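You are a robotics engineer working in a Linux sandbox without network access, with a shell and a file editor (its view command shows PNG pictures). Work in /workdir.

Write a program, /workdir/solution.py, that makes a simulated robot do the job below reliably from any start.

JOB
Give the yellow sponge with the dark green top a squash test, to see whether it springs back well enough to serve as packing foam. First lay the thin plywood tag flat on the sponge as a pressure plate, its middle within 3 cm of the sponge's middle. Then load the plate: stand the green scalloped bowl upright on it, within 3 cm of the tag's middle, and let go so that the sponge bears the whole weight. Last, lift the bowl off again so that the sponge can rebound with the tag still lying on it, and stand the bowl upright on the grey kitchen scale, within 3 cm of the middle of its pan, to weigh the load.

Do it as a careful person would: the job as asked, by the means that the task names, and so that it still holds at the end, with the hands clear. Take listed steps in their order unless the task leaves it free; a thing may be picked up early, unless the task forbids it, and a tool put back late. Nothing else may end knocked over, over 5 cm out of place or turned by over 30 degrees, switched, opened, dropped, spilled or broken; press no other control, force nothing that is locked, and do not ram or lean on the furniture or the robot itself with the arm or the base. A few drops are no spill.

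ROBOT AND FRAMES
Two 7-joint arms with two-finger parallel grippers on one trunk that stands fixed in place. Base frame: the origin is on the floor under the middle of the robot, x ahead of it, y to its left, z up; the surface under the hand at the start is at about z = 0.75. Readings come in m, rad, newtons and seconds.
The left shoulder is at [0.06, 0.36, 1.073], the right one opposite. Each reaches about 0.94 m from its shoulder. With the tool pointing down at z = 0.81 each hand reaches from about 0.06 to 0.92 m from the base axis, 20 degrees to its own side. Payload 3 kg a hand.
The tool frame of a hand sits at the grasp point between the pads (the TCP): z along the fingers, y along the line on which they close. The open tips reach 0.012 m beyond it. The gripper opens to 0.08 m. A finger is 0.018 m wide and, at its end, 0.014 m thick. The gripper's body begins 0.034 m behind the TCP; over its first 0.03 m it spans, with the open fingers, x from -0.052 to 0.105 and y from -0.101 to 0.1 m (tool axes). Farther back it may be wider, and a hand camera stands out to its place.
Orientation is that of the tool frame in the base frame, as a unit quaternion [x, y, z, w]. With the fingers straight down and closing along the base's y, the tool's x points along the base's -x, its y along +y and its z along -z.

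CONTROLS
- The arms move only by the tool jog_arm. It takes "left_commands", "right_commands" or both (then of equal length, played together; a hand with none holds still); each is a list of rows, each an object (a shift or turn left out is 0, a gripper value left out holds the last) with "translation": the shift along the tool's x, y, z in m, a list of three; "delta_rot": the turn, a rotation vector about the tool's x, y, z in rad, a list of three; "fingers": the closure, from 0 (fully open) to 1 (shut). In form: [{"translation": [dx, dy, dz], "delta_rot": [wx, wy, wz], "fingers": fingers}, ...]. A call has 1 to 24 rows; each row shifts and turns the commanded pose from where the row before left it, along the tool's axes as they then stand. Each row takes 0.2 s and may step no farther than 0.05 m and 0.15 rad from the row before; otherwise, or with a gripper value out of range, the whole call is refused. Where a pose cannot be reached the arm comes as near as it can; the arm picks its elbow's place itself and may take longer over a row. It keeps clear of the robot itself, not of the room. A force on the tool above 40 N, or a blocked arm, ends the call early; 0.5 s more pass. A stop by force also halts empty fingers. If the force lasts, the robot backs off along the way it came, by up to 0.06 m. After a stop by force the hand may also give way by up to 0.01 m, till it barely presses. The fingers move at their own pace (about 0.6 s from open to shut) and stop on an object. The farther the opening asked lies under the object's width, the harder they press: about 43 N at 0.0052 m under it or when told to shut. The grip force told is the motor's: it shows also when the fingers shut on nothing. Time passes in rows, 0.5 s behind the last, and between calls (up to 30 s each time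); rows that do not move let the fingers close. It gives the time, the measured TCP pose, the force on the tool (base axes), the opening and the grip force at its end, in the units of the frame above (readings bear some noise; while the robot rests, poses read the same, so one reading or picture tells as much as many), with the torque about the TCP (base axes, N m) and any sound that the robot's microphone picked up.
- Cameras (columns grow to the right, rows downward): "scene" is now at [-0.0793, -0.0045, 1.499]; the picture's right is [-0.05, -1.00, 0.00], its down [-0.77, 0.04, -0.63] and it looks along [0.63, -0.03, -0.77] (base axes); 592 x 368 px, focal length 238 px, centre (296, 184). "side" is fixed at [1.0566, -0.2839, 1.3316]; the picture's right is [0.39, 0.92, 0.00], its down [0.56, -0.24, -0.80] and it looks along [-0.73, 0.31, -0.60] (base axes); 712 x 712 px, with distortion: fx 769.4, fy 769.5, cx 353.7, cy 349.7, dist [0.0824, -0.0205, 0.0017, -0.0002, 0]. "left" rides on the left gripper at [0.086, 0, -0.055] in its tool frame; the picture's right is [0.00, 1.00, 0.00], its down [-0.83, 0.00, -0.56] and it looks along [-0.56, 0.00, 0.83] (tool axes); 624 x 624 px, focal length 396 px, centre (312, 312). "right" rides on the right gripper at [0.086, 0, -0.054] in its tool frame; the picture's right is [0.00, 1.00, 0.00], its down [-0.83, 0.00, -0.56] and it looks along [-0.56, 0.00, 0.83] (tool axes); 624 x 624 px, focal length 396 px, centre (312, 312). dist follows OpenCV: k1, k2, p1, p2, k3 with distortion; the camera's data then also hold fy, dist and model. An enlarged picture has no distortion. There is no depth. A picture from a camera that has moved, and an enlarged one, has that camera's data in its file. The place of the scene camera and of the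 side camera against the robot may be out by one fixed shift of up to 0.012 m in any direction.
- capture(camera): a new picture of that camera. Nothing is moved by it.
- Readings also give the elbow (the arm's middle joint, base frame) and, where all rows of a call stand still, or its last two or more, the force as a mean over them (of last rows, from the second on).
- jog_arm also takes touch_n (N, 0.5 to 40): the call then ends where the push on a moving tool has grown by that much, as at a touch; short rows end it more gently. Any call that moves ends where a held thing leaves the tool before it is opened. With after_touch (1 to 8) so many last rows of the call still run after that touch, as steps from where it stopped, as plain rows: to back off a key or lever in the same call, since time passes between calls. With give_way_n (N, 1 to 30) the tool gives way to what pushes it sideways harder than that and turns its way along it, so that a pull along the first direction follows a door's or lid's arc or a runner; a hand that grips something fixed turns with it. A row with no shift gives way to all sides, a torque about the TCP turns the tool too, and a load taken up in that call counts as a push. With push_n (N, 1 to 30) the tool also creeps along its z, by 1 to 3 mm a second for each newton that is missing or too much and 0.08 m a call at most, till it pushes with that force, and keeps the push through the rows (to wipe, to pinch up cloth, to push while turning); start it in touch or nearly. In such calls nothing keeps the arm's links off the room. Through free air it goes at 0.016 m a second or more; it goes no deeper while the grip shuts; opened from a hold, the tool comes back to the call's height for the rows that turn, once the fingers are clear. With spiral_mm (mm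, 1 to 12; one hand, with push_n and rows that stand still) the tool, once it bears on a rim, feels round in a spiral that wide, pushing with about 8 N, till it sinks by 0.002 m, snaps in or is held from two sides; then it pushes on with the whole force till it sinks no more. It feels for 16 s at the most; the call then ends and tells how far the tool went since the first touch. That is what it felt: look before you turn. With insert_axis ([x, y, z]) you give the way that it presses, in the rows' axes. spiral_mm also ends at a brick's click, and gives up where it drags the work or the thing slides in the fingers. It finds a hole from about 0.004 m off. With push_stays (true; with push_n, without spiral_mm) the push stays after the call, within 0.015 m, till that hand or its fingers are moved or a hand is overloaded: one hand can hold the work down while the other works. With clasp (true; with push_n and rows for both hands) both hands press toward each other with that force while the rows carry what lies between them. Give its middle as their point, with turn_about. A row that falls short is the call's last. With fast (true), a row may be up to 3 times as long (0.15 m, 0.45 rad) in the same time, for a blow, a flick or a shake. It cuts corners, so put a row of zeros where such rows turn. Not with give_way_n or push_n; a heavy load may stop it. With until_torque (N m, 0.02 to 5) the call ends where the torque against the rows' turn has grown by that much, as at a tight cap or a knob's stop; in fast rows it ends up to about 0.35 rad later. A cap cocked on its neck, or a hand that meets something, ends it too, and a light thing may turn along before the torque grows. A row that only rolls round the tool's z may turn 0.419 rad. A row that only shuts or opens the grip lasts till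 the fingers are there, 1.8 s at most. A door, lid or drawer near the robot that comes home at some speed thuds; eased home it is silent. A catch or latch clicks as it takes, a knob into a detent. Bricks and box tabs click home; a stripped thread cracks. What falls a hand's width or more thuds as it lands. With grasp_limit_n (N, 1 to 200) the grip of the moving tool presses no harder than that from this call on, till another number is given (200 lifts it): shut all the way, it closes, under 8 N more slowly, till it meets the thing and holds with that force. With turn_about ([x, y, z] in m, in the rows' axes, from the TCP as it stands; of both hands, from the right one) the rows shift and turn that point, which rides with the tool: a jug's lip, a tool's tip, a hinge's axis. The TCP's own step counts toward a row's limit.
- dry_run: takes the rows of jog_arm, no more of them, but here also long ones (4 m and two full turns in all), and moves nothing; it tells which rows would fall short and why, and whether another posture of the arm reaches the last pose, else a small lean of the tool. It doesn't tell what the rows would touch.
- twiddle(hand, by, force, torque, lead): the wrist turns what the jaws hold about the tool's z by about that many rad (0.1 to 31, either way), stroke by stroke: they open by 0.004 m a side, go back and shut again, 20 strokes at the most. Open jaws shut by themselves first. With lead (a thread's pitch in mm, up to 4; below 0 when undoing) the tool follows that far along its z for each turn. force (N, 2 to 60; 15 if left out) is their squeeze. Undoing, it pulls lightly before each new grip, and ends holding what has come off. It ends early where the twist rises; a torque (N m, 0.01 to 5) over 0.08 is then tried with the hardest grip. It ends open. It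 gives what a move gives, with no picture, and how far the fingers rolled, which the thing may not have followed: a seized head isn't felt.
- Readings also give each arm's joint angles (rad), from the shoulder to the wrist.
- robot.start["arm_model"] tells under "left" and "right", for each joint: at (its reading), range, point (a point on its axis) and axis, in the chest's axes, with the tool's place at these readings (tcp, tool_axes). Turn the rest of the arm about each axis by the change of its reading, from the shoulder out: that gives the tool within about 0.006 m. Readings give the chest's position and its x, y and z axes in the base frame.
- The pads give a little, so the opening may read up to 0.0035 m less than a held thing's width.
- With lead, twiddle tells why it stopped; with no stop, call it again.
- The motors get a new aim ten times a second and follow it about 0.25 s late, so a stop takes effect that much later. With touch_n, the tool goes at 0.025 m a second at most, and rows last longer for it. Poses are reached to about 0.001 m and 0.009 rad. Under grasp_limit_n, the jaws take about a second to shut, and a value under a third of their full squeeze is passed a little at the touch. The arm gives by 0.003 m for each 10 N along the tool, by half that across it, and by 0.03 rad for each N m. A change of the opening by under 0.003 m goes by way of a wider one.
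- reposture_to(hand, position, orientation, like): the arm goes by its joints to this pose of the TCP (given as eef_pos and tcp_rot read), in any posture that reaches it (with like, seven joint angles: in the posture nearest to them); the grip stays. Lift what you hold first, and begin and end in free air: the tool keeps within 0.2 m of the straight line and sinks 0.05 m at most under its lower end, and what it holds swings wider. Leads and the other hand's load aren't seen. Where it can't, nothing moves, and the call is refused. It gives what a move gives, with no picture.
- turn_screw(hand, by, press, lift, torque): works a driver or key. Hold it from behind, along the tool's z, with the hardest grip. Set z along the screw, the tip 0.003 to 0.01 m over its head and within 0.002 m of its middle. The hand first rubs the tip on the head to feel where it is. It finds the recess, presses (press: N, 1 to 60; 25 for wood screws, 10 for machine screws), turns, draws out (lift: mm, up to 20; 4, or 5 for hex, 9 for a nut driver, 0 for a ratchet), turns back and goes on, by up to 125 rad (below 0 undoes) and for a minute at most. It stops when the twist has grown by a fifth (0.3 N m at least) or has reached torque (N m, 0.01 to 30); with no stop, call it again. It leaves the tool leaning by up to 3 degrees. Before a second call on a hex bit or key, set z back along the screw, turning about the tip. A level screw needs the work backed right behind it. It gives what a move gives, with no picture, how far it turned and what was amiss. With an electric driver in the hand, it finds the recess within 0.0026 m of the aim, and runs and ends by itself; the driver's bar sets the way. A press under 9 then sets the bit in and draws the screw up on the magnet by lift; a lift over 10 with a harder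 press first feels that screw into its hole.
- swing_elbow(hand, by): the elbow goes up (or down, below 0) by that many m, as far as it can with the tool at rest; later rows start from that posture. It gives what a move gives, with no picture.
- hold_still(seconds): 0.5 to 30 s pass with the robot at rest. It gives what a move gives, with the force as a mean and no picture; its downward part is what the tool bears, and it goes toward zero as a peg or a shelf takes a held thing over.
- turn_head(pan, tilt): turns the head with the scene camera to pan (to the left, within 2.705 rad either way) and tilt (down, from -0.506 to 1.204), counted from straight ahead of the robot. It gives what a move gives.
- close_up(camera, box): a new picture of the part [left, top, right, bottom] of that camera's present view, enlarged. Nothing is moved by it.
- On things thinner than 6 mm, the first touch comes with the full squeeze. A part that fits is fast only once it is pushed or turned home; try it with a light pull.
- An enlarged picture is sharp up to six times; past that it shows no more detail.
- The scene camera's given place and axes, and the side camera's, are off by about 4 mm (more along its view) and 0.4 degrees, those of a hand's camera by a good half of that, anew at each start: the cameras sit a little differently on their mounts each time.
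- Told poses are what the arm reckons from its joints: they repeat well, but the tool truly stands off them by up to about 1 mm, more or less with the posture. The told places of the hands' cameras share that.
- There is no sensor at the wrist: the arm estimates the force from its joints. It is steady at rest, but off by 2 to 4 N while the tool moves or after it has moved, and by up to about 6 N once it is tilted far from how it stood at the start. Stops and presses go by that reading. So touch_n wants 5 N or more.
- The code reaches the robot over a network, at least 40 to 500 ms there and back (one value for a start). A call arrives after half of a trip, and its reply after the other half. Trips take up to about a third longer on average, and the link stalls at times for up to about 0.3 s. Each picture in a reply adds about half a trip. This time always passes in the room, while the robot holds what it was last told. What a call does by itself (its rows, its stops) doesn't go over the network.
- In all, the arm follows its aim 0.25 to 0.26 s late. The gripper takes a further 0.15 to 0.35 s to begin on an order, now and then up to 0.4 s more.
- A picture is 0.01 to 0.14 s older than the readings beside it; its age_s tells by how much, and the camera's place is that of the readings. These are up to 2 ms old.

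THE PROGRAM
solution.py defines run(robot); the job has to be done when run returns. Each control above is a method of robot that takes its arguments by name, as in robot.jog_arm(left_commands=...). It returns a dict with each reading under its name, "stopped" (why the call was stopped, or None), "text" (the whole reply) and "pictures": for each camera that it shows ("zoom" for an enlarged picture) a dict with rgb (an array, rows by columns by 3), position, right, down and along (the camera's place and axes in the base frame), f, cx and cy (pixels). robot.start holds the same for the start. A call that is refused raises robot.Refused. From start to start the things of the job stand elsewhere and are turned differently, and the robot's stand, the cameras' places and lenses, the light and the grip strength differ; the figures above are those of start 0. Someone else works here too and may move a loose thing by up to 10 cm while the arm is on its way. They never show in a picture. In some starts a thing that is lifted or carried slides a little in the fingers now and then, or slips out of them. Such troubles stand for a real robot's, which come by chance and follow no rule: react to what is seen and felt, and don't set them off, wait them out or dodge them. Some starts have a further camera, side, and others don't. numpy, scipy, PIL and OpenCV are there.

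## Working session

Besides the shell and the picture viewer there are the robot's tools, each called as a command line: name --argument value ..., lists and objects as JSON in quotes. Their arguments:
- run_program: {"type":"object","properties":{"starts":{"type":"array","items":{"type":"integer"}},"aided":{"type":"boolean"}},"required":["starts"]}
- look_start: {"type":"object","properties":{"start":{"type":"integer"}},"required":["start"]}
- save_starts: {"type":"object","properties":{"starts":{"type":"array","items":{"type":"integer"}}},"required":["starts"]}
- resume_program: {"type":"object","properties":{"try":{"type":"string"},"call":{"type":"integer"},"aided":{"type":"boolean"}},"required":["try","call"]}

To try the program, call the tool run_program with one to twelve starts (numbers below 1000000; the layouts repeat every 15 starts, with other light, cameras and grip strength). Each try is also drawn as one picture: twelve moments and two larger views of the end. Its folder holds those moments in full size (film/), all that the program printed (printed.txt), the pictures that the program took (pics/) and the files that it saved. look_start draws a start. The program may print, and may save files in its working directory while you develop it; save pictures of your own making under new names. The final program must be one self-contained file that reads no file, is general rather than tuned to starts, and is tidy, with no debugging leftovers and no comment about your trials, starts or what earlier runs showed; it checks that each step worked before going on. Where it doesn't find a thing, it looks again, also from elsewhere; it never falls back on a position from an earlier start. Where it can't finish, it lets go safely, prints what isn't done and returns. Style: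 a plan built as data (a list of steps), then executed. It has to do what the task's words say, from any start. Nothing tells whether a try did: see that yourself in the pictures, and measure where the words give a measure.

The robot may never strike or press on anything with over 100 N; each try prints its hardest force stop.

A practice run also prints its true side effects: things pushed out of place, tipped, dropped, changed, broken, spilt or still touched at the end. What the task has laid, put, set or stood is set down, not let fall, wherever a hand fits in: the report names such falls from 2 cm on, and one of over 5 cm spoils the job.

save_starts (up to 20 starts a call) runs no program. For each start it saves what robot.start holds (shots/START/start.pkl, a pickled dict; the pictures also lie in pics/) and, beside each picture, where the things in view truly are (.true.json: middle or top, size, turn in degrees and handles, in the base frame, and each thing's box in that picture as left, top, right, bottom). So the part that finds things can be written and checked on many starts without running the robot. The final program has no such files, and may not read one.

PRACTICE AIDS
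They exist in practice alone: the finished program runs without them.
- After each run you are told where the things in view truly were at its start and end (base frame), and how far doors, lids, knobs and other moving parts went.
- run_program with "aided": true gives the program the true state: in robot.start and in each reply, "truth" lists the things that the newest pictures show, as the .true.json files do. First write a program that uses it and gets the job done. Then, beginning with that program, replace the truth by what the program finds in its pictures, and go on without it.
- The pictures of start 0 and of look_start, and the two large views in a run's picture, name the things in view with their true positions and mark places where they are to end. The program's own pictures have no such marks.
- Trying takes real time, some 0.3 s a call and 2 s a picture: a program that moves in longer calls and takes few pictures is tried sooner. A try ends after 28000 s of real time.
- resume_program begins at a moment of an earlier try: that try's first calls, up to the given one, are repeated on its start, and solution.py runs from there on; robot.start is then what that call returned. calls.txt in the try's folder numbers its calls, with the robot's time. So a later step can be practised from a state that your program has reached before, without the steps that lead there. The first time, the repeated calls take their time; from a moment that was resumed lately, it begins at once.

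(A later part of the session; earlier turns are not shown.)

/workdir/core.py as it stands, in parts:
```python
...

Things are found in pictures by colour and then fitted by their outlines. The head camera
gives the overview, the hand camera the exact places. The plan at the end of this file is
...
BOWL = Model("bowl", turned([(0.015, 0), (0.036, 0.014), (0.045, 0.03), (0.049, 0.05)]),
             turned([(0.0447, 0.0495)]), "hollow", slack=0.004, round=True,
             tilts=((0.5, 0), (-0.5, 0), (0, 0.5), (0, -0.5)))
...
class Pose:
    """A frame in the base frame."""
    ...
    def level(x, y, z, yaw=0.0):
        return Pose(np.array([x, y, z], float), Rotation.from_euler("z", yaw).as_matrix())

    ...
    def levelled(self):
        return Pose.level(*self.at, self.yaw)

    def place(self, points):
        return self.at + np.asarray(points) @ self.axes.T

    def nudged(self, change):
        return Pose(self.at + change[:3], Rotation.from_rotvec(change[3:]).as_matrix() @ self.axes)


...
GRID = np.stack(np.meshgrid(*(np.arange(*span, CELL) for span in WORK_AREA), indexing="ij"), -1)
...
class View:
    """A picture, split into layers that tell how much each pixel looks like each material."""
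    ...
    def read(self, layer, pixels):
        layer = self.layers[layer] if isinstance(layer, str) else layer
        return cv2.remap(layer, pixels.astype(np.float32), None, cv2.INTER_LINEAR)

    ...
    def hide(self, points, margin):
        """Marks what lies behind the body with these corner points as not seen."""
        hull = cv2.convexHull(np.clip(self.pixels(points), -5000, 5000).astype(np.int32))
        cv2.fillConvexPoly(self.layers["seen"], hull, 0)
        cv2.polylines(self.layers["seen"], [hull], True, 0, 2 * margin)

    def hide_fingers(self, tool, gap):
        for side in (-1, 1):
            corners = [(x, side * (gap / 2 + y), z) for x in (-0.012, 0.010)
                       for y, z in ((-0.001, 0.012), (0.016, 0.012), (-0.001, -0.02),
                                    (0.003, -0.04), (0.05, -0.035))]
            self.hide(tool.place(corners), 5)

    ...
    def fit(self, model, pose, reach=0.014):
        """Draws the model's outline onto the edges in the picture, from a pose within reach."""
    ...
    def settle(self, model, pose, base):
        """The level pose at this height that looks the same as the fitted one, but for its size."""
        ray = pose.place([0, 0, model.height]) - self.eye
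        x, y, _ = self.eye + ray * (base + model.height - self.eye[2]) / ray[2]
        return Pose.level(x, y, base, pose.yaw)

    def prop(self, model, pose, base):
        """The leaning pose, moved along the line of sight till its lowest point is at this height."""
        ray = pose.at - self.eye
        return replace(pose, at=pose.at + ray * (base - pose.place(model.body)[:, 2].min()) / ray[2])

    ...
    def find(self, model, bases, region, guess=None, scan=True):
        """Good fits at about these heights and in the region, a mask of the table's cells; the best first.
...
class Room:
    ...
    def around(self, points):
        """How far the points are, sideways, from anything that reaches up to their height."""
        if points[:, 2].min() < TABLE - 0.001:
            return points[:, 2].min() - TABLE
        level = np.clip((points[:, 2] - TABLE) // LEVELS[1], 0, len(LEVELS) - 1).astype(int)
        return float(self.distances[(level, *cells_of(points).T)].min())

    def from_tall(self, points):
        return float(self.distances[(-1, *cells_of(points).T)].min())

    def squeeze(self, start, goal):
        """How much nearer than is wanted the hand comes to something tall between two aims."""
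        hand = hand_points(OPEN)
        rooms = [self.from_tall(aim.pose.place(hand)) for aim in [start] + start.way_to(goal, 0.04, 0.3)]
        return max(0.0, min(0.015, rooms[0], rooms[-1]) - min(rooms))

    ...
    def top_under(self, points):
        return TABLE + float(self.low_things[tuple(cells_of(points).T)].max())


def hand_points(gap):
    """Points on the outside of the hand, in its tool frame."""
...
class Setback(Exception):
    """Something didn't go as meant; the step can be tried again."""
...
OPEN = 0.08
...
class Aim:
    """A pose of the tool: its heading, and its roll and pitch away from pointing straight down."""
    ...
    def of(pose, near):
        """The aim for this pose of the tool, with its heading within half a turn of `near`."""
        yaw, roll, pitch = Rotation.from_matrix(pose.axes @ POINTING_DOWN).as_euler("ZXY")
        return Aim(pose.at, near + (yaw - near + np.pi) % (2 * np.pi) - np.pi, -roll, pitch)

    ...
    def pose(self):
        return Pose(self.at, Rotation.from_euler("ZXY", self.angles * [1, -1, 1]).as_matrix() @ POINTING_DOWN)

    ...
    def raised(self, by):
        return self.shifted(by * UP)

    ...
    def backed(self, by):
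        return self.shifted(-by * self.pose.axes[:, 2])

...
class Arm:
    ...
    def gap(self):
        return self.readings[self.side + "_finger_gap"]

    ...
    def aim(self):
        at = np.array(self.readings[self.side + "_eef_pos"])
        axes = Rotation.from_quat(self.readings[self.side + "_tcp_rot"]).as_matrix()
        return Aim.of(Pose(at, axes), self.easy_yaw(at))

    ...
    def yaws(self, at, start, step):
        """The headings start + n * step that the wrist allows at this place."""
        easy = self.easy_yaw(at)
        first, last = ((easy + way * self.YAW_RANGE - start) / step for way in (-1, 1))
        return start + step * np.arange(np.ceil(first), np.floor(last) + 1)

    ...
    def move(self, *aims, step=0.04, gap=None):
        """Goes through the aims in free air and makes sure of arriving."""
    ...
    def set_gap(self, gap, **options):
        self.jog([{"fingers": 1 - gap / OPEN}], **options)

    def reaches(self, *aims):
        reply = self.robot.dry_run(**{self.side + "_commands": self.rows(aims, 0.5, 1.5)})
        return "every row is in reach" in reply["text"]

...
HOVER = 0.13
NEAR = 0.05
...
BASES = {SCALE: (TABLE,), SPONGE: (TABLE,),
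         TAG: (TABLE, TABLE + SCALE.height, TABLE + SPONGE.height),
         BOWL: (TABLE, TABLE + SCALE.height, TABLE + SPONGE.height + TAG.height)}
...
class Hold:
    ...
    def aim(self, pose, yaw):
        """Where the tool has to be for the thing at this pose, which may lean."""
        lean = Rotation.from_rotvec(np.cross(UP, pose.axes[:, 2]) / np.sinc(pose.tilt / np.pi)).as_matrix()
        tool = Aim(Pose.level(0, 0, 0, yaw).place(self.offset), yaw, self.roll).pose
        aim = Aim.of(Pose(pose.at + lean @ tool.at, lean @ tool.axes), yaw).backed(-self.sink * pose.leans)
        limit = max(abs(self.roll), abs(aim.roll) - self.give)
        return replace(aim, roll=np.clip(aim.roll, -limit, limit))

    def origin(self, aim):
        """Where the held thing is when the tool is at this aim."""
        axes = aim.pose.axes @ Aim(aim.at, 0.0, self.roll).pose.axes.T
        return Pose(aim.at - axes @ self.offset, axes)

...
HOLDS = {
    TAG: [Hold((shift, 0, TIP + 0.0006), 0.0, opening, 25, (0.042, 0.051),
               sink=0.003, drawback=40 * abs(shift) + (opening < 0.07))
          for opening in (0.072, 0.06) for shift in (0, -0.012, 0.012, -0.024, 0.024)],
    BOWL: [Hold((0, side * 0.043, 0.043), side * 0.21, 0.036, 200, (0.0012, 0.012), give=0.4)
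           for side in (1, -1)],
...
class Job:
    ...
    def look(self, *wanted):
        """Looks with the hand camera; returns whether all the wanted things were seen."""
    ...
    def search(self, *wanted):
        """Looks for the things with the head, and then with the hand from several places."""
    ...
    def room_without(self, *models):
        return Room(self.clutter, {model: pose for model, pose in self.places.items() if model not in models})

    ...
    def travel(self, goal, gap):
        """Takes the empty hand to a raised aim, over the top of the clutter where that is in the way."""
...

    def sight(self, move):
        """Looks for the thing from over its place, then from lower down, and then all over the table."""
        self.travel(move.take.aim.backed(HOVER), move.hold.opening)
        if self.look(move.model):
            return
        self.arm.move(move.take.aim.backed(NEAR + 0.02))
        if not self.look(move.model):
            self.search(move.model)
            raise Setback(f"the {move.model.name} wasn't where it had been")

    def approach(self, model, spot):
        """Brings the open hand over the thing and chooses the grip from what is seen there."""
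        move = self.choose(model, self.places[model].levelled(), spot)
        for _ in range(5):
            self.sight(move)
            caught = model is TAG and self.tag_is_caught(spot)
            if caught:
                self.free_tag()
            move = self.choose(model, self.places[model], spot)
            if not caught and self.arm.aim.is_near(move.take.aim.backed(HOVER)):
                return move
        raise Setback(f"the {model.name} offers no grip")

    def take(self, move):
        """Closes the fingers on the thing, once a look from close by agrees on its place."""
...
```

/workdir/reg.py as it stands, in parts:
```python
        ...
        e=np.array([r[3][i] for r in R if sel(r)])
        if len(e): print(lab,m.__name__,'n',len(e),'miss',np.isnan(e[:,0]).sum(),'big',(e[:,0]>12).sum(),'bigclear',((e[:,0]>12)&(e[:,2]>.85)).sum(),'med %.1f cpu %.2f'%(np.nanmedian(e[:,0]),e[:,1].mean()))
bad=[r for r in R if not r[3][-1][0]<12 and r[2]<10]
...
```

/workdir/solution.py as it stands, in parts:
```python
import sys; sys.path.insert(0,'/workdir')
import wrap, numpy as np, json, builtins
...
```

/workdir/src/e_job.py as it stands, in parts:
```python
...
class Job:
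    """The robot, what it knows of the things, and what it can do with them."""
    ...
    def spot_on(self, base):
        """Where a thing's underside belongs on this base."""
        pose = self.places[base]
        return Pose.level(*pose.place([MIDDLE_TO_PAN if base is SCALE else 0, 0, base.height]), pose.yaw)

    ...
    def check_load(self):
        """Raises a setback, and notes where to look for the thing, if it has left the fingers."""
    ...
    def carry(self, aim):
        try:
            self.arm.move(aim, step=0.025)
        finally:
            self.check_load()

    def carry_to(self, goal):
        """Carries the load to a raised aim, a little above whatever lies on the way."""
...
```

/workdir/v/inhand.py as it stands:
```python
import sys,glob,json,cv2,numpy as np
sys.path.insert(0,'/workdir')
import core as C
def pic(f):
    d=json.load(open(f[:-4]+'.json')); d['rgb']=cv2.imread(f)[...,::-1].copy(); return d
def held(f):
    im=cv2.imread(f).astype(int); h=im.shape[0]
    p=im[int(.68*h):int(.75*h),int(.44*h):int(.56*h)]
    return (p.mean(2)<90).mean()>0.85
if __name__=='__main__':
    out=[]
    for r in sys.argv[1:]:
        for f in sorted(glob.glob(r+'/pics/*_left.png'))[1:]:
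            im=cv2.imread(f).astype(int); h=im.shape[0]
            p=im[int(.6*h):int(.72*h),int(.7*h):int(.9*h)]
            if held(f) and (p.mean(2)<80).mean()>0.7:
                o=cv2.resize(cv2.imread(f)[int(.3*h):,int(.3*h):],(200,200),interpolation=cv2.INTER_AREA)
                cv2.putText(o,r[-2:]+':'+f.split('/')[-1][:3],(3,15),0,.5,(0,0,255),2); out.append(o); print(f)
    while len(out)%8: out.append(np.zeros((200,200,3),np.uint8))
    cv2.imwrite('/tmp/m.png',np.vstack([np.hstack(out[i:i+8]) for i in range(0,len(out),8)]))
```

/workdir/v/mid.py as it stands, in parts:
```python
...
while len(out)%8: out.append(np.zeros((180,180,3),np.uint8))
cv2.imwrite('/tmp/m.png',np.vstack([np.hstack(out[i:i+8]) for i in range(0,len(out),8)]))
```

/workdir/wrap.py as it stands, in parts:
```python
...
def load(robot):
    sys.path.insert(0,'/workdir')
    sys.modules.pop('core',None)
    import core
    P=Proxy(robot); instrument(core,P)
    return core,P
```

run_program --starts '[1,2]' --aided true

```text
start 1: the program ran to its end; ended at 244 s after 173 calls; force stops 0; side effects: green bowl tipped; picture: runs/024_start1/film.png
truly, at the start (base frame, m): plywood gift tag middle [0.525, 0.193, 0.751], turned 90.0 degrees; sponge middle [0.425, 0.135, 0.766]; green scalloped bowl middle [0.639, 0.225, 0.775], turned -177.0 degrees; kitchen scale pan top [0.568, -0.1, 0.768], turned -90.0 degrees; pink bead strand middle [0.523, 0.382, 0.759]; kitchen scale middle [0.55, -0.1, 0.759], turned -90.0 degrees; green bead strand middle [0.696, -0.132, 0.758]; green bead strand middle [0.707, -0.149, 0.756]; peach bead strand middle [0.706, -0.052, 0.759]; peach bead strand middle [0.708, -0.041, 0.757]; measuring jug middle [0.6, -0.34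, 0.822], turned -70.0 degrees; peach bead strand middle [0.713, -0.035, 0.757]; ash gem box middle [0.611, 0.46, 0.769], turned 91.0 degrees; peach bead strand middle [0.722, -0.03, 0.757]; jewellery box lid middle [0.355, 0.46, 0.806], turned to -0.0 degrees (shut 0.0, open 100.0); kitchen scale tare button middle [0.464, -0.155, 0.769], slid to -0.0 (shut 0.0, open 0.002)
truly, at the end (base frame, m): plywood gift tag middle [0.525, 0.193, 0.751], turned 90.0 degrees; sponge middle [0.425, 0.135, 0.766]; green scalloped bowl middle [0.652, 0.213, 0.78], turned -122.0 degrees; kitchen scale pan top [0.568, -0.1, 0.768], turned -90.0 degrees; toggles drawer middle [0.339, -0.399, 0.884], slid to 0.0 (shut 0.0, open 0.11); steel hoops drawer middle [0.339, -0.506, 0.884], slid to 0.0 (shut 0.0, open 0.11); glue remover spray trigger middle [0.294, -0.28, 0.93], turned to -0.0 degrees (shut 0.0, open 20.0); star charms drawer middle [0.339, -0.614, 0.884], slid to 0.0 (shut 0.0, open 0.11); wood beads drawer middle [0.339, -0.399, 0.828], slid to 0.0 (shut 0.0, open 0.11); brass wire drawer middle [0.339, -0.506, 0.828], slid to 0.0 (shut 0.0, open 0.11); jewellery box lid middle [0.355, 0.46, 0.806], turned to -0.0 degrees (shut 0.0, open 100.0); findings chest middle [0.335, -0.56, 0.837], turned 90.0 degrees; measuring jug middle [0.6, -0.34, 0.822], turned -70.0 degrees; waxed cord drawer middle [0.339, -0.614, 0.828], slid to 0.0 (shut 0.0, open 0.11); glue remover spray middle [0.32, -0.265, 0.862], turned 30.0 degrees; walnut jewellery box middle [0.355, 0.46, 0.775], turned 90.0 degrees
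truly, parts that move: jewellery box lid turns from 0 (shut) to 100 (open) degrees: -0 at the start, -0 to -0 on the way, -0 at the end; kitchen scale tare button slides from 0 (shut) to 2 (open) mm: -0 at the start, -0 to -0 on the way, -0 at the end; tweezer arm turns from 0 (shut) to 8 (open) degrees: -0 at the start, -0 to -0 on the way, -0 at the end; glue remover spray trigger turns from 0 (shut) to 20 (open) degrees: -0 at the start, -0 to -0 on the way, -0 at the end; toggles drawer slides from 0 (shut) to 110 (open) mm: 0 at the start, 0 to 0 on the way, 0 at the end; steel hoops drawer slides from 0 (shut) to 110 (open) mm: 0 at the start, 0 to 0 on the way, 0 at the end; star charms drawer slides from 0 (shut) to 110 (open) mm: 0 at the start, 0 to 0 on the way, 0 at the end; wood beads drawer slides from 0 (shut) to 110 (open) mm: 0 at the start, 0 to 0 on the way, 0 at the end
held, gap 0.0044
 level hand: tilt 1 off [ 2. -2.  0.]
TIP psi 7 {'name': 'green scalloped bowl', 'centre': [0.645, 0.226, 0.78], 'size': [0.096, 0.096, 0.05], 'yaw': 145.0, 'tilt': 42, 'foot_top_z': [0.718, 0.843]}
held, gap 0.0036
 level hand: tilt 2 off [-0.  2. -5.]
TIP psi 33 ([0.647, 0.214, 0.78], 42)
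held, gap 0.0055
 level hand: tilt 1 off [ 0.  2. -4.]
TIP psi 61 ([0.65, 0.214, 0.78], 43)
held, gap 0.0036
 level hand: tilt 5 off [ 3. -4. -4.]
TIP psi 66 ([0.654, 0.211, 0.78], 43)
held, gap 0.0046
 level hand: tilt 2 off [ 2. -2. -5.]
TIP psi 69 ([0.652, 0.213, 0.78], 43)

start 2: the program ran to its end; ended at 265 s after 202 calls; force stops 0; side effects: green bowl tipped; picture: runs/024_start2/film.png
truly, at the start (base frame, m): plywood gift tag middle [0.525, 0.049, 0.751], turned 90.0 degrees; sponge middle [0.376, 0.085, 0.766]; green scalloped bowl middle [0.623, 0.219, 0.775], turned 18.0 degrees; kitchen scale pan top [0.618, -0.1, 0.768], turned -90.0 degrees; measuring jug middle [0.65, -0.34, 0.822], turned -70.0 degrees; kitchen scale tare button middle [0.514, -0.155, 0.769], slid to -0.0 (shut 0.0, open 0.002); glue remover spray trigger middle [0.344, -0.28, 0.93], turned to -0.0 degrees (shut 0.0, open 20.0); kitchen scale middle [0.6, -0.1, 0.759], turned -90.0 degrees; glue remover spray middle [0.37, -0.265, 0.862], turned 30.0 degrees; beaded wire bangle middle [0.43, 0.29, 0.753], turned 90.0 degrees; jewellery box lid middle [0.405, 0.46, 0.806], turned to -0.0 degrees (shut 0.0, open 100.0); pink bead strand middle [0.573, 0.382, 0.759]; green bead strand middle [0.746, -0.132, 0.758]; green bead strand middle [0.757, -0.149, 0.756]; walnut jewellery box middle [0.405, 0.46, 0.775], turned 90.0 degrees; peach bead strand middle [0.756, -0.052, 0.759]
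truly, at the end (base frame, m): plywood gift tag middle [0.525, 0.049, 0.751], turned 90.0 degrees; sponge middle [0.376, 0.085, 0.766]; green scalloped bowl middle [0.631, 0.229, 0.78], turned 48.0 degrees; kitchen scale pan top [0.618, -0.1, 0.768], turned -90.0 degrees; toggles drawer middle [0.389, -0.399, 0.884], slid to 0.0 (shut 0.0, open 0.11); steel hoops drawer middle [0.389, -0.506, 0.884], slid to 0.0 (shut 0.0, open 0.11); glue remover spray trigger middle [0.344, -0.28, 0.93], turned to -0.0 degrees (shut 0.0, open 20.0); star charms drawer middle [0.389, -0.614, 0.884], slid to 0.0 (shut 0.0, open 0.11); findings chest middle [0.385, -0.56, 0.837], turned 90.0 degrees; jewellery box lid middle [0.405, 0.46, 0.806], turned to -0.0 degrees (shut 0.0, open 100.0); glue remover spray middle [0.37, -0.265, 0.862], turned 30.0 degrees; repairs drawer middle [0.389, -0.399, 0.772], slid to 0.0 (shut 0.0, open 0.11); walnut jewellery box middle [0.405, 0.46, 0.775], turned 90.0 degrees; measuring jug middle [0.65, -0.34, 0.822], turned -70.0 degrees; pink bead strand middle [0.573, 0.382, 0.759]; blue bead strand middle [0.581, 0.527, 0.76]
truly, parts that move: kitchen scale tare button slides from 0 (shut) to 2 (open) mm: -0 at the start, -0 to -0 on the way, -0 at the end; glue remover spray trigger turns from 0 (shut) to 20 (open) degrees: -0 at the start, -0 to -0 on the way, -0 at the end; jewellery box lid turns from 0 (shut) to 100 (open) degrees: -0 at the start, -0 to -0 on the way, -0 at the end; repairs drawer slides from 0 (shut) to 110 (open) mm: 0 at the start, 0 to 0 on the way, 0 at the end; wood beads drawer slides from 0 (shut) to 110 (open) mm: 0 at the start, 0 to 0 on the way, 0 at the end; brass wire drawer slides from 0 (shut) to 110 (open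) mm: 0 at the start, 0 to 0 on the way, 0 at the end; toggles drawer slides from 0 (shut) to 110 (open) mm: 0 at the start, 0 to 0 on the way, 0 at the end; steel hoops drawer slides from 0 (shut) to 110 (open) mm: 0 at the start, 0 to 0 on the way, 0 at the end
t=14 bowl has moved
held, gap 0.0038
 level hand: tilt 0 off [-1.  2.  1.]
TIP psi -86 {'name': 'green scalloped bowl', 'centre': [0.629, 0.232, 0.78], 'size': [0.096, 0.096, 0.05], 'yaw': -125.0, 'tilt': 42, 'foot_top_z': [0.718, 0.843]}
held, gap 0.0031
 level hand: tilt 2 off [ 0. -1. -3.]
TIP psi -61 ([0.624, 0.231, 0.78], 44)
held, gap 0.0053
 level hand: tilt 1 off [ 1. -1. -4.]
TIP psi 4 ([0.619, 0.216, 0.78], 42)
t=150 bowl wasn't where it had been
t=162 bowl has moved
held, gap 0.0053
 level hand: tilt 1 off [ 1.  0. -3.]
TIP psi 92 ([0.609, 0.216, 0.78], 42)
held, gap 0.0046
 level hand: tilt 2 off [-1.  2. -4.]
TIP psi 167 ([0.631, 0.229, 0.78], 42)
```

```bash
cd /workdir && cp core.py solution.py && cat > v/tipped.py <<'E'
import sys,glob,pickle,time; sys.path[:0]=['/workdir']
import core as C, numpy as np, cv2
from scipy.spatial.transform import Rotation as Ro
from multiprocessing import Pool
def one(f):
    d=pickle.load(open(f,'rb'))
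    side=[s for s in('left','right') if s in d['pictures']]
    t=[t for t in d.get('truth') or [] if t['name']=='green scalloped bowl']
    if not side or not t or t[0].get('tilt',0)<15 or 'approach' not in d['where'] and 'take' not in d['where'] and d['where']: return
    t=t[0]; side=side[0]; l=d['last']
    v=C.View(d['pictures'][side]); v.hide_fingers(C.Pose(np.array(l[side+'_eef_pos']),Ro.from_quat(l[side+'_tcp_rot']).as_matrix()),l[side+'_finger_gap'])
    rng=np.random.default_rng(int(f[-7:-4]))
    g=C.Pose.level(*(np.array(t['centre'][:2])+rng.normal(0,.02,2)),0.75)
    t0=time.process_time()
    ms=v.find(C.BOWL,C.BASES[C.BOWL],np.linalg.norm(C.GRID-g.at[:2],axis=2)<.135,g)
    dt=time.process_time()-t0
    if not ms: return f,None,dt,t
    m=ms[0]; p=min((v.prop(C.BOWL,m.pose,b) for b in C.BASES[C.BOWL]),key=lambda p:abs(p.at[2]-m.pose.at[2]))
    return f,(np.degrees(m.pose.tilt),((p.place([0,0,.025])-t['centre'])*1000).round(),m.in_view,m.support),dt,t
if __name__=='__main__':
    fs=sorted(f for r in sys.argv[1:] for f in glob.glob(r+'/*.pkl'))
    res=[r for r in Pool(4).map(one,fs) if r]
    bad=[]
    for f,m,dt,t in res:
        if m is None or abs(m[0]-t['tilt'])>8 or np.abs(m[1]).max()>6:
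            print(f[5:],m and '%.0f %s %.2f %.2f'%m); bad.append(f)
    print(len(res),'views; none',sum(r[1] is None for r in res),'bad',len(bad),'cpu %.2f'%np.mean([r[2] for r in res]))
    ims=[]
    for f in bad[:32]:
        p=pickle.load(open(f,'rb'))['pictures']; im=(p.get('left') or p['right'])['rgb'][...,::-1]; h=im.shape[0]
        o=cv2.resize(im[int(.05*h):int(.75*h),int(.15*h):int(.85*h)],(180,180),interpolation=cv2.INTER_AREA); cv2.putText(o,f.split('start')[1][:-4],(3,15),0,.5,(0,0,255),2); ims.append(o)
    while len(ims)%8 or not ims: ims.append(np.zeros((180,180,3),np.uint8))
    cv2.imwrite('/tmp/m.png',np.vstack([np.hstack(ims[i:i+8]) for i in range(0,len(ims),8)]))
E
nproc; python v/tipped.py runs/024_start1 runs/024_start2
```

```text
2
024_start1/027.pkl 35 [ 8. 15. -0.] 1.00 0.91
024_start1/029.pkl 20 [ 7.  8. -1.] 1.00 0.95
024_start1/061.pkl 27 [14. -2. -1.] 1.00 0.97
024_start1/081.pkl None
024_start1/097.pkl 24 [ 2. 15. -1.] 1.00 0.97
024_start1/099.pkl 28 [ 5.  6. -1.] 1.00 0.95
024_start1/113.pkl None
024_start1/128.pkl 36 [-0. 10. -0.] 1.00 0.99
024_start1/130.pkl 19 [10.  8. -1.] 1.00 0.95
024_start1/136.pkl None
024_start1/138.pkl None
024_start1/165.pkl 45 [-3. 23.  3.] 1.00 1.00
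024_start1/167.pkl 17 [-1. 12. -2.] 1.00 0.99
024_start1/169.pkl 43 [ 9. 12.  3.] 1.00 0.97
024_start2/036.pkl 41 [-4. -8.  2.] 1.00 0.90
024_start2/038.pkl None
024_start2/067.pkl None
024_start2/073.pkl 22 [ 6. -4. -1.] 1.00 0.97
024_start2/074.pkl 24 [ 6. -3. -1.] 1.00 0.90
024_start2/098.pkl 19 [ 3. -3. -1.] 1.00 0.95
024_start2/107.pkl None
024_start2/112.pkl None
024_start2/127.pkl None
024_start2/131.pkl None
024_start2/137.pkl 36 [ 2. -7.  0.] 1.00 0.90
024_start2/159.pkl 19 [-4.  0. -1.] 1.00 0.96
024_start2/165.pkl None
024_start2/192.pkl None
024_start2/198.pkl 26 [-4. -3. -1.] 1.00 0.95
024_start2/200.pkl 36 [-4.  9. -0.] 1.00 0.91
024_start2/201.pkl 34 [-3.  9. -1.] 1.00 0.97
97 views; none 12 bad 31 cpu 0.29
```

View /tmp/m.png

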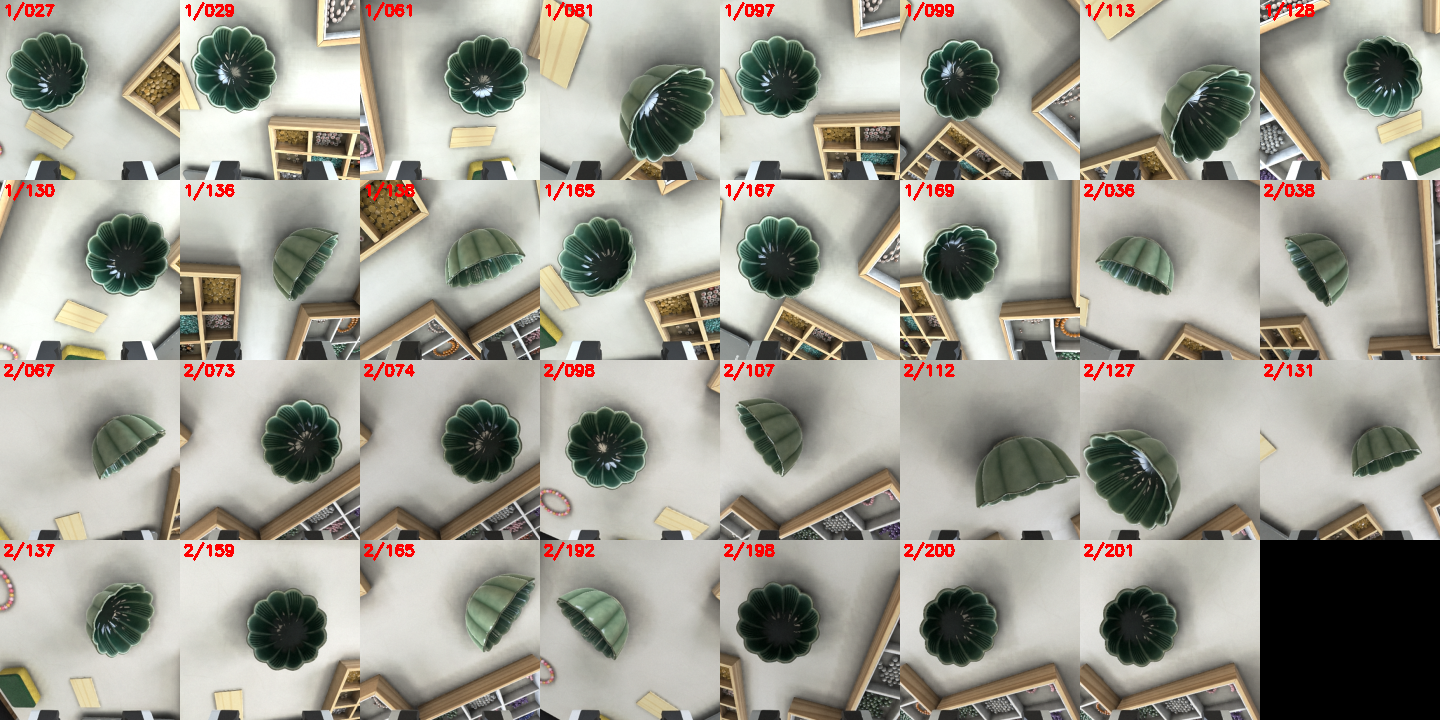

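```bash
cd /workdir && cat > v/inhand_xy.py <<'E'
import sys,glob,json,cv2,numpy as np
sys.path[:0]=['/workdir','/workdir/v']
import core as C
from inhand import pic
from dataclasses import replace
def tool_of(p,p0):
    # camera mount from the first picture, where the tool points straight down
    A=lambda p:np.array([p[k] for k in('right','down','along')]).T
    M=np.array([[0,1,0],[-.83,0,-.56],[-.56,0,.83]]).T; M/=np.linalg.norm(M,axis=0)
    R=A(p)@M.T; u,_,vt=np.linalg.svd(R); R=u@vt
    return C.Pose(np.array(p['position'])-R@[.086,0,-.055],R)
for r in sys.argv[1:]:
    calls=[l.split() for l in open(r+'/calls.txt')]
    shots=[c for c in calls if c[3] in('capture','close_up')]
    files=[f for f in sorted(glob.glob(r+'/pics/*.png')) if not f.split('/')[-1].startswith('000')]
    ns=[int(c[0]) for c in calls if c[3]=='hold_still']
    if not ns or len(shots)!=len(files): continue
    k=[i for i,c in enumerate(shots) if int(c[0])==ns[-1]+1][0]
    if not files[k-2].endswith('left.png'): continue
    v=C.View(pic(files[k])); b=v.find(C.BOWL,(0.785,),np.linalg.norm(C.GRID-v.eye[:2],axis=2)<0.2)[0]
    bowl=v.settle(C.BOWL,b.pose,0.785); tag=None
    for f in files[:k][::-1]:
        if not f.endswith('left.png'): continue
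        w=C.View(pic(f)); ms=[m for m in w.find(C.TAG,(0.782,),np.linalg.norm(C.GRID-bowl.at[:2],axis=2)<0.06) if m.clear and m.in_view>0.9]
        if ms: tag=w.settle(C.TAG,ms[0].pose,0.782); break
    p=pic(files[k-2]); T=tool_of(p,None); aim=C.Aim.of(T,0); hold=C.HOLDS[C.BOWL][0 if aim.roll>0 else 1]
    w=C.View(p); w.hide_fingers(T,0.004); meant=hold.origin(aim)
    H=C.Pose.level(0,0,0,aim.yaw).axes
    o=f'{r[5:]:14s} put err {((bowl.at-tag.at)@H*1000)[:2].round()}'
    for reach in(0.008,):
      ms=[w.fit(C.BOWL,replace(meant,at=meant.at-0.006*C.UP+H@[dx,0,0]),reach=reach) for dx in(0,-.012,.012)]
      for m in (ms[0],max(ms,key=lambda m:m.merit)):
        d=(m.pose.place([0,0,.05])-meant.place([0,0,.05]))@H*1000
        o+=f' | {d.round()} t{np.degrees(m.pose.tilt):.0f} v{m.in_view:.2f} s{m.support:.2f}'
    print(o)
E
python v/inhand_xy.py runs/023_start* runs/020_start* runs/019_start* 2>&1 | tail -42
```

```text
023_start111   put err [3. 4.] | [ 3.  2. -0.] t3 v0.33 s1.00 | [ 3.  2. -0.] t3 v0.33 s1.00
023_start172   put err [-1. -0.] | [ 2.  3. -3.] t1 v0.35 s1.00 | [ 2.  3. -3.] t1 v0.35 s1.00
023_start233   put err [-4. -0.] | [ 0.  1. -5.] t1 v0.39 s0.94 | [ 5.  4. -8.] t1 v0.42 s0.97
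023_start294   put err [-2.  3.] | [1. 2. 2.] t1 v0.28 s1.00 | [ 4.  5. -0.] t1 v0.31 s1.00
023_start355   put err [5. 9.] | [ 1. -3. -1.] t4 v0.34 s0.30 | [10.  5.  1.] t2 v0.29 s0.91
023_start416   put err [-0.  8.] | [2. 5. 5.] t2 v0.25 s0.95 | [4. 7. 4.] t1 v0.26 s0.95
023_start477   put err [3. 2.] | [ 4.  1. -2.] t2 v0.35 s0.96 | [ 7.  3. -4.] t2 v0.36 s1.00
023_start50    put err [-1. -3.] | [ 1.  1. -2.] t2 v0.36 s0.97 | [ 1.  1. -2.] t2 v0.36 s0.97
023_start538   put err [18. -4.] | [ 1.  2. -2.] t4 v0.36 s0.93 | [ 1.  2. -2.] t4 v0.36 s0.93
023_start599   put err [3. 0.] | [ 2.  1. -0.] t2 v0.31 s0.96 | [ 3.  3. -1.] t2 v0.33 s1.00
023_start660   put err [-2.  5.] | [-1.  3.  1.] t1 v0.29 s0.96 | [ 3.  6. -2.] t1 v0.31 s1.00
023_start721   put err [ 1. -1.] | [ 0.  1. -4.] t3 v0.41 s0.91 | [-3. -2. -2.] t1 v0.36 s0.97
020_start1039  put err [0. 4.] | [3. 2. 1.] t2 v0.31 s1.00 | [3. 2. 1.] t2 v0.31 s1.00
020_start2040  put err [-5.  4.] | [-2.  4.  0.] t0 v0.29 s0.96 | [-2.  4.  0.] t0 v0.29 s0.96
020_start3041  put err [2. 2.] | [ 1.  0. -9.] t5 v0.53 s0.90 | [ 1.  0. -9.] t5 v0.53 s0.90
020_start36    put err [3. 2.] | [ 2.  1. -0.] t2 v0.33 s0.96 | [ 4.  4. -3.] t1 v0.33 s1.00
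020_start37    put err [ 4. -1.] | [-0. -0. -5.] t2 v0.38 s0.33 | [11.  2. -5.] t2 v0.40 s0.91
020_start38    put err [-2.  6.] | [-2.  1. -2.] t1 v0.34 s0.93 | [ 1.  5. -5.] t1 v0.38 s0.97
020_start4042  put err [-1.  3.] | [2. 4. 1.] t2 v0.30 s0.96 | [ 5.  6. -1.] t1 v0.30 s0.96
020_start5043  put err [-4.  4.] | [0. 3. 0.] t2 v0.30 s1.00 | [0. 3. 0.] t2 v0.30 s1.00
020_start6044  put err [-3. -3.] | [-1. -2. -5.] t3 v0.42 s1.00 | [-1. -2. -5.] t3 v0.42 s1.00
020_start7045  put err [-4. -1.] | [-2.  2. -2.] t2 v0.34 s0.96 | [-2.  2. -2.] t2 v0.34 s0.96
020_start8046  put err [2. 3.] | [ 1.  0. -2.] t3 v0.35 s0.93 | [ 4.  4. -4.] t1 v0.35 s0.96
020_start9047  put err [ 1. -1.] | [ 4. -0. -5.] t3 v0.44 s0.94 | [ 4. -0. -5.] t3 v0.44 s0.94
019_start24    put err [-2.  4.] | [ 1.  3. -1.] t0 v0.31 s0.96 | [ 1.  3. -1.] t0 v0.31 s0.96
019_start25    put err [ 2. -2.] | [-0.  0. -1.] t1 v0.33 s0.96 | [-0.  0. -1.] t1 v0.33 s0.96
019_start26    put err [-2.  1.] | [-1.  2. -0.] t0 v0.29 s1.00 | [ 2.  5. -2.] t1 v0.34 s1.00
019_start27    put err [4. 2.] | [ 5.  1. -3.] t1 v0.35 s1.00 | [ 5.  1. -3.] t1 v0.35 s1.00
019_start28    put err [6. 3.] | [-2. -0. -9.] t8 v0.60 s0.90 | [-3. -2. -8.] t8 v0.59 s0.98
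019_start29    put err [-1.  4.] | [-4.  3. -1.] t1 v0.31 s0.96 | [-4.  3. -1.] t1 v0.31 s0.96
019_start30    put err [6. 1.] | [ 4.  3. -3.] t1 v0.35 s0.96 | [ 4.  3. -3.] t1 v0.35 s0.96
019_start31    put err [ 1. -0.] | [ 1. -0. -3.] t2 v0.39 s1.00 | [ 1. -0. -3.] t2 v0.39 s1.00
019_start32    put err [2. 6.] | [ 2.  4. -0.] t2 v0.30 s0.92 | [ 5.  7. -3.] t1 v0.33 s0.96
019_start33    put err [5. 5.] | [1. 2. 0.] t2 v0.31 s0.88 | [15. -1. -5.] t5 v0.39 s0.90
019_start34    put err [3. 2.] | [-1. -2. -4.] t5 v0.38 s0.37 | [11.  3. -4.] t2 v0.35 s0.96
019_start35    put err [-3.  0.] | [ 6.  4. -9.] t10 v0.44 s0.51 | [14.  0. -1.] t10 v0.49 s0.64
```

```bash
cd /workdir && cat > /tmp/t.py <<'E'
import sys; sys.path[:0]=['/workdir','/workdir/v']
sys.argv=sys.argv[:1]
import core as C, numpy as np, glob
from inhand import pic
from inhand_xy import tool_of
P='runs/023_start538/pics/'
every=np.ones(C.GRID.shape[:2],bool)
v=C.View(pic(P+'029_left.png')); m=v.find(C.TAG,(0.782,),np.linalg.norm(C.GRID-v.eye[:2],axis=2)<0.2)[0]; tag=v.settle(C.TAG,m.pose,0.782); print('tag',tag.at,np.degrees(tag.yaw))
m=v.find(C.SPONGE,(0.75,),np.linalg.norm(C.GRID-tag.at[:2],axis=2)<0.1)[0]; sp=v.settle(C.SPONGE,m.pose,0.75); print('sponge',sp.at)
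p=pic(P+'059_left.png'); T=tool_of(p,None); aim=C.Aim.of(T,0); hold=C.HOLDS[C.BOWL][0 if aim.roll>0 else 1]
w=C.View(p); w.hide_fingers(T,0.004); o=hold.origin(aim); print('held origin',o.at)
w.hide(o.place(C.BOWL.body*[1.1,1.05,1]-0.002*C.UP),4)
for M,g,b in((C.SPONGE,sp,.75),(C.TAG,tag,.782)):
  for m in w.find(M,C.BASES[M],np.linalg.norm(C.GRID-tag.at[:2],axis=2)<0.135,g)[:4]: print(M.name,m.pose.at.round(4),w.settle(M,m.pose,b).at.round(4),np.degrees(m.pose.tilt).round(),m.in_view,m.support,m.hold)
for n in('066','069','072','075'):
  v=C.View(pic(P+n+'_left.png')); m=v.find(C.BOWL,(0.785,),np.linalg.norm(C.GRID-tag.at[:2],axis=2)<0.1)[0]; print(n,v.settle(C.BOWL,m.pose,.785).at.round(4))
v=C.View(pic(P+'093_left.png')); m=v.find(C.TAG,(0.782,),np.linalg.norm(C.GRID-tag.at[:2],axis=2)<0.1)[0]; print('tag at end',v.settle(C.TAG,m.pose,0.782).at)
E
python /tmp/t.py
```

```text
Traceback (most recent call last):
  File "/tmp/t.py", line 8, in <module>
    v=C.View(pic(P+'029_left.png')); m=v.find(C.TAG,(0.782,),np.linalg.norm(C.GRID-v.eye[:2],axis=2)<0.2)[0]; tag=v.settle(C.TAG,m.pose,0.782); print('tag',tag.at,np.degrees(tag.yaw))
                                       ~~~~~~~~~~~~~~~~~~~~~~~~~~~~~~~~~~~~~~~~~~~~~~~~~~~~~~~~~~~~~~~~~~^^^
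IndexError: list index out of range
```

```bash
cd /workdir && cat > /tmp/t.py <<'E'
import sys; sys.path[:0]=['/workdir','/workdir/v']
sys.argv=sys.argv[:1]
import core as C, numpy as np, glob, cv2
from inhand import pic
from inhand_xy import tool_of
P='runs/023_start538/pics/'
v=C.View(pic(P+'029_left.png'))
m=v.find(C.SPONGE,(0.75,),np.linalg.norm(C.GRID-v.eye[:2],axis=2)<0.2)[0]; sp=v.settle(C.SPONGE,m.pose,0.75); print('sponge',sp.at,np.degrees(sp.yaw))
g=C.Pose.level(*sp.at[:2],.782,sp.yaw)
print(v.fit(C.TAG,g))
for m in v.find(C.TAG,C.BASES[C.TAG],np.linalg.norm(C.GRID-sp.at[:2],axis=2)<0.135,g): print('tag029',m.pose.at,np.degrees(m.pose.tilt),m.in_view,m.support)
tag=g
p=pic(P+'059_left.png'); T=tool_of(p,None); aim=C.Aim.of(T,0); hold=C.HOLDS[C.BOWL][0 if aim.roll>0 else 1]
w=C.View(p); w.hide_fingers(T,0.004); o=hold.origin(aim); print('held origin',o.at)
w.hide(o.place(C.BOWL.body*[1.1,1.05,1]-0.002*C.UP),4)
for M,g,b in((C.SPONGE,sp,.75),(C.TAG,tag,.782)):
  for m in w.find(M,C.BASES[M],np.linalg.norm(C.GRID-tag.at[:2],axis=2)<0.135,g)[:4]: print(M.name,m.pose.at.round(4),w.settle(M,m.pose,b).at.round(4),np.degrees(m.pose.tilt).round(),m.in_view,m.support,m.hold)
for n in('066','069','072','075'):
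  u=C.View(pic(P+n+'_left.png')); m=u.find(C.BOWL,(0.785,),np.linalg.norm(C.GRID-tag.at[:2],axis=2)<0.1)[0]; print(n,u.settle(C.BOWL,m.pose,.785).at.round(4))
u=C.View(pic(P+'093_left.png'))
for m in u.find(C.TAG,(0.782,),np.linalg.norm(C.GRID-tag.at[:2],axis=2)<0.1,tag): print('tag at end',u.settle(C.TAG,m.pose,0.782).at,m.support)
ims=[]
for x in(v,w,u):
  ims+= [x.layers['colour'][...,::-1].astype(np.uint8),cv2.cvtColor((x.layers['wood']*255).astype(np.uint8),cv2.COLOR_GRAY2BGR)]
ims=[cv2.resize(i,(400,400)) for i in ims]
cv2.imwrite('/tmp/m.png',np.vstack([np.hstack(ims[0::2]),np.hstack(ims[1::2])]))
E
python /tmp/t.py
```

```text
sponge [0.38360165 0.01390976 0.75      ] 123.54968816231143
Match(pose=Pose(at=array([0.38102568, 0.01609012, 0.7848128 ]), axes=array([[-0.55412743, -0.83237742,  0.00951995],
       [ 0.83230826, -0.55420599, -0.01089448],
       [ 0.01434433,  0.00188661,  0.99989533]])), in_view=np.float64(1.0), support=np.float64(0.9875), hold=np.float64(0.3565227747690823))
tag029 [0.38102568 0.01609012 0.7848128 ] 0.8289767170787893 1.0 0.9875
held origin [0.37999102 0.01504413 0.82357381]
sponge [0.3832 0.0139 0.751 ] [0.3839 0.0135 0.75  ] 0.0 0.5625 1.0 0.20410926539266058
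tag [0.3815 0.0153 0.782 ] [0.3815 0.0152 0.782 ] 1.0 0.5125 1.0 0.18115332276595852
tag [0.3805 0.0152 0.7849] [0.3826 0.0142 0.782 ] 3.0 0.5 1.0 0.18051297900109856
tag [0.3821 0.0144 0.7871] [0.3847 0.013  0.782 ] 18.0 0.4875 1.0 0.1874323675451002
tag [0.3924 0.028  0.7462] [0.3715 0.0362 0.782 ] 29.0 0.7125 0.9298245614035088 0.28549487763156256
066 [0.38   0.0165 0.785 ]
069 [0.3803 0.0169 0.785 ]
072 [0.3807 0.0179 0.785 ]
075 [0.3815 0.0174 0.785 ]
tag at end [0.38109763 0.01540069 0.782     ] 1.0
```

View /tmp/m.png

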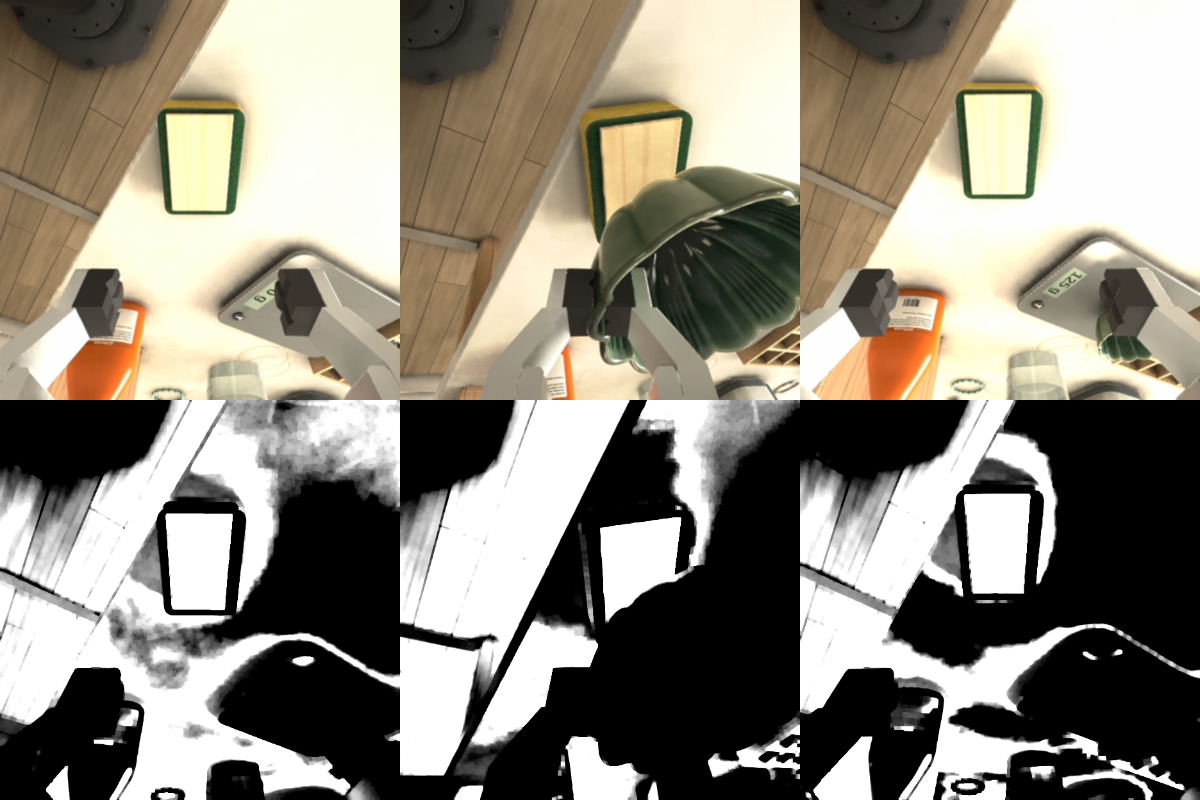

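```bash
cd /workdir && python - <<'E'
p='src/e_job.py'; s=open(p).read()
old=s[s.index('    def sight(self, move):'):s.index('    def approach(self, model, spot):')]
new='''    def vantages(self, move):
        """Aims to look for the thing from: over its place, lower down, and its other sides."""
        yield move.take.aim.backed(HOVER)
        yield move.take.aim.backed(NEAR + 0.02)
        place, room, hand = self.places[move.model].levelled(), self.room_without(), hand_points(OPEN)
        for yaw in self.arm.yaws(place.at, move.take.yaw + np.pi, 2.0):
            aim = move.hold.aim(place, yaw).backed(HOVER)
            if room.from_tall(aim.pose.place(hand)) > 0.015 and self.arm.reaches(aim):
                yield aim

    def sight(self, move):
        """Looks for the thing around its place, and then all over the table."""
        for aim in self.vantages(move):
            self.travel(aim, move.hold.opening)
            if self.look(move.model):
                return
        self.search(move.model)
        raise Setback(f"the {move.model.name} wasn't where it had been")

'''
s=s.replace(old,new)
s=s.replace("(0.0012, 0.012), give=0.4)","(0.0012, 0.012), sink=0.003, give=0.4)")
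open(p,'w').write(s)
E
./build.sh
cat > /tmp/var.sh <<'E'
cp core.py /tmp/core_keep.py
for t in 0.5 0.75; do for piv in 0 1; do
cp /tmp/core_keep.py core.py
sed -i "s/tilts=((0.5, 0), (-0.5, 0), (0, 0.5), (0, -0.5))/tilts=(($t, 0), (-$t, 0), (0, $t), (0, -$t))/" core.py
[ $piv = 1 ] && sed -i "s/start.nudged(np.r_\[0, 0, 0, start.axes\[:, :2\] @ tilt\])/tipped(start, model, tilt)/" core.py && cat >> core.py <<'F'
def tipped(start, model, tilt):
    p=start.nudged(np.r_[0, 0, 0, start.axes[:, :2] @ tilt])
    return replace(p,at=p.at+start.place([0,0,model.height])-p.place([0,0,model.height]))
F
echo t=$t piv=$piv; python v/tipped.py runs/024_start1 runs/024_start2 | tail -1
done; done
cp /tmp/core_keep.py core.py
E
bash /tmp/var.sh
```

```text
t=0.5 piv=0
97 views; none 12 bad 31 cpu 0.29
t=0.5 piv=1
97 views; none 21 bad 41 cpu 0.30
t=0.75 piv=0
97 views; none 17 bad 38 cpu 0.30
t=0.75 piv=1
97 views; none 16 bad 34 cpu 0.30
```

```bash
cd /workdir && sed -i 's/self.arm.yaws(place.at, move.take.yaw + np.pi, 2.0)/self.arm.yaws(place.at, move.take.yaw + np.pi \/ 3, 2 * np.pi \/ 3)/' src/e_job.py && ./build.sh && cat > spill_solution.py <<'E'
import sys; sys.path.insert(0,'/workdir')
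import wrap, numpy as np, json, builtins
from dataclasses import replace
def run(robot):
    C,P=wrap.load(robot)
    cfg=json.load(open('/workdir/tips.json'))
    rng=np.random.default_rng([cfg['salt'],int(robot.start['pictures']['scene']['rgb'].sum())])
    left={C.TAG:cfg['load'],C.SCALE:cfg['weigh']}
    bo=C.Job.bring_over
    def bring(job,base):
        if job.load.model is C.BOWL and left[base]:
            left[base]-=1
            hold=job.load.hold; room=job.room_without(C.BOWL)
            a=job.places[C.BOWL].at; b=job.spot_on(base).at
            for _ in range(200):
                at=a+(b-a)*rng.uniform(.1,1.)+np.r_[rng.normal(0,.015,2),0]
                yaw=rng.choice(job.arm.yaws(at,0,.1)); spot=C.Pose.level(*at[:2],C.TABLE)
                z=max(room.top_under(spot.place(C.BOWL.body))+0.022,C.TABLE+.04)
                aim=hold.aim(C.Pose.level(*at[:2],z),yaw)
                tip=replace(aim.raised(0.02),roll=aim.roll-np.sign(aim.roll)*rng.uniform(.3,.7),pitch=rng.uniform(-.2,.2))
                hand=C.hand_points(.04)
                if room.from_tall(tip.pose.place(hand))>.03 and room.around(tip.pose.place(hand))>.01 and room.squeeze(job.arm.aim,aim)<.001 and job.arm.reaches(aim,tip): break
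            job.carry_to(aim); job.carry(tip)
            job.arm.set_gap(0.04); job.arm.move(job.arm.aim.backed(0.03)); job.arm.move(aim.raised(.06)); job.arm.set_gap(0); P.capture(camera=job.arm.side)
            t=P.T['green scalloped bowl']; builtins.print('DROP ->',t['centre'],t.get('tilt'))
            job.check_load()
        return bo(job,base)
    C.Job.bring_over=bring
    C.run(P)
E
echo '{"salt":1,"load":1,"weigh":2}' > tips.json; cp spill_solution.py solution.py
```

```text
(no output)
```

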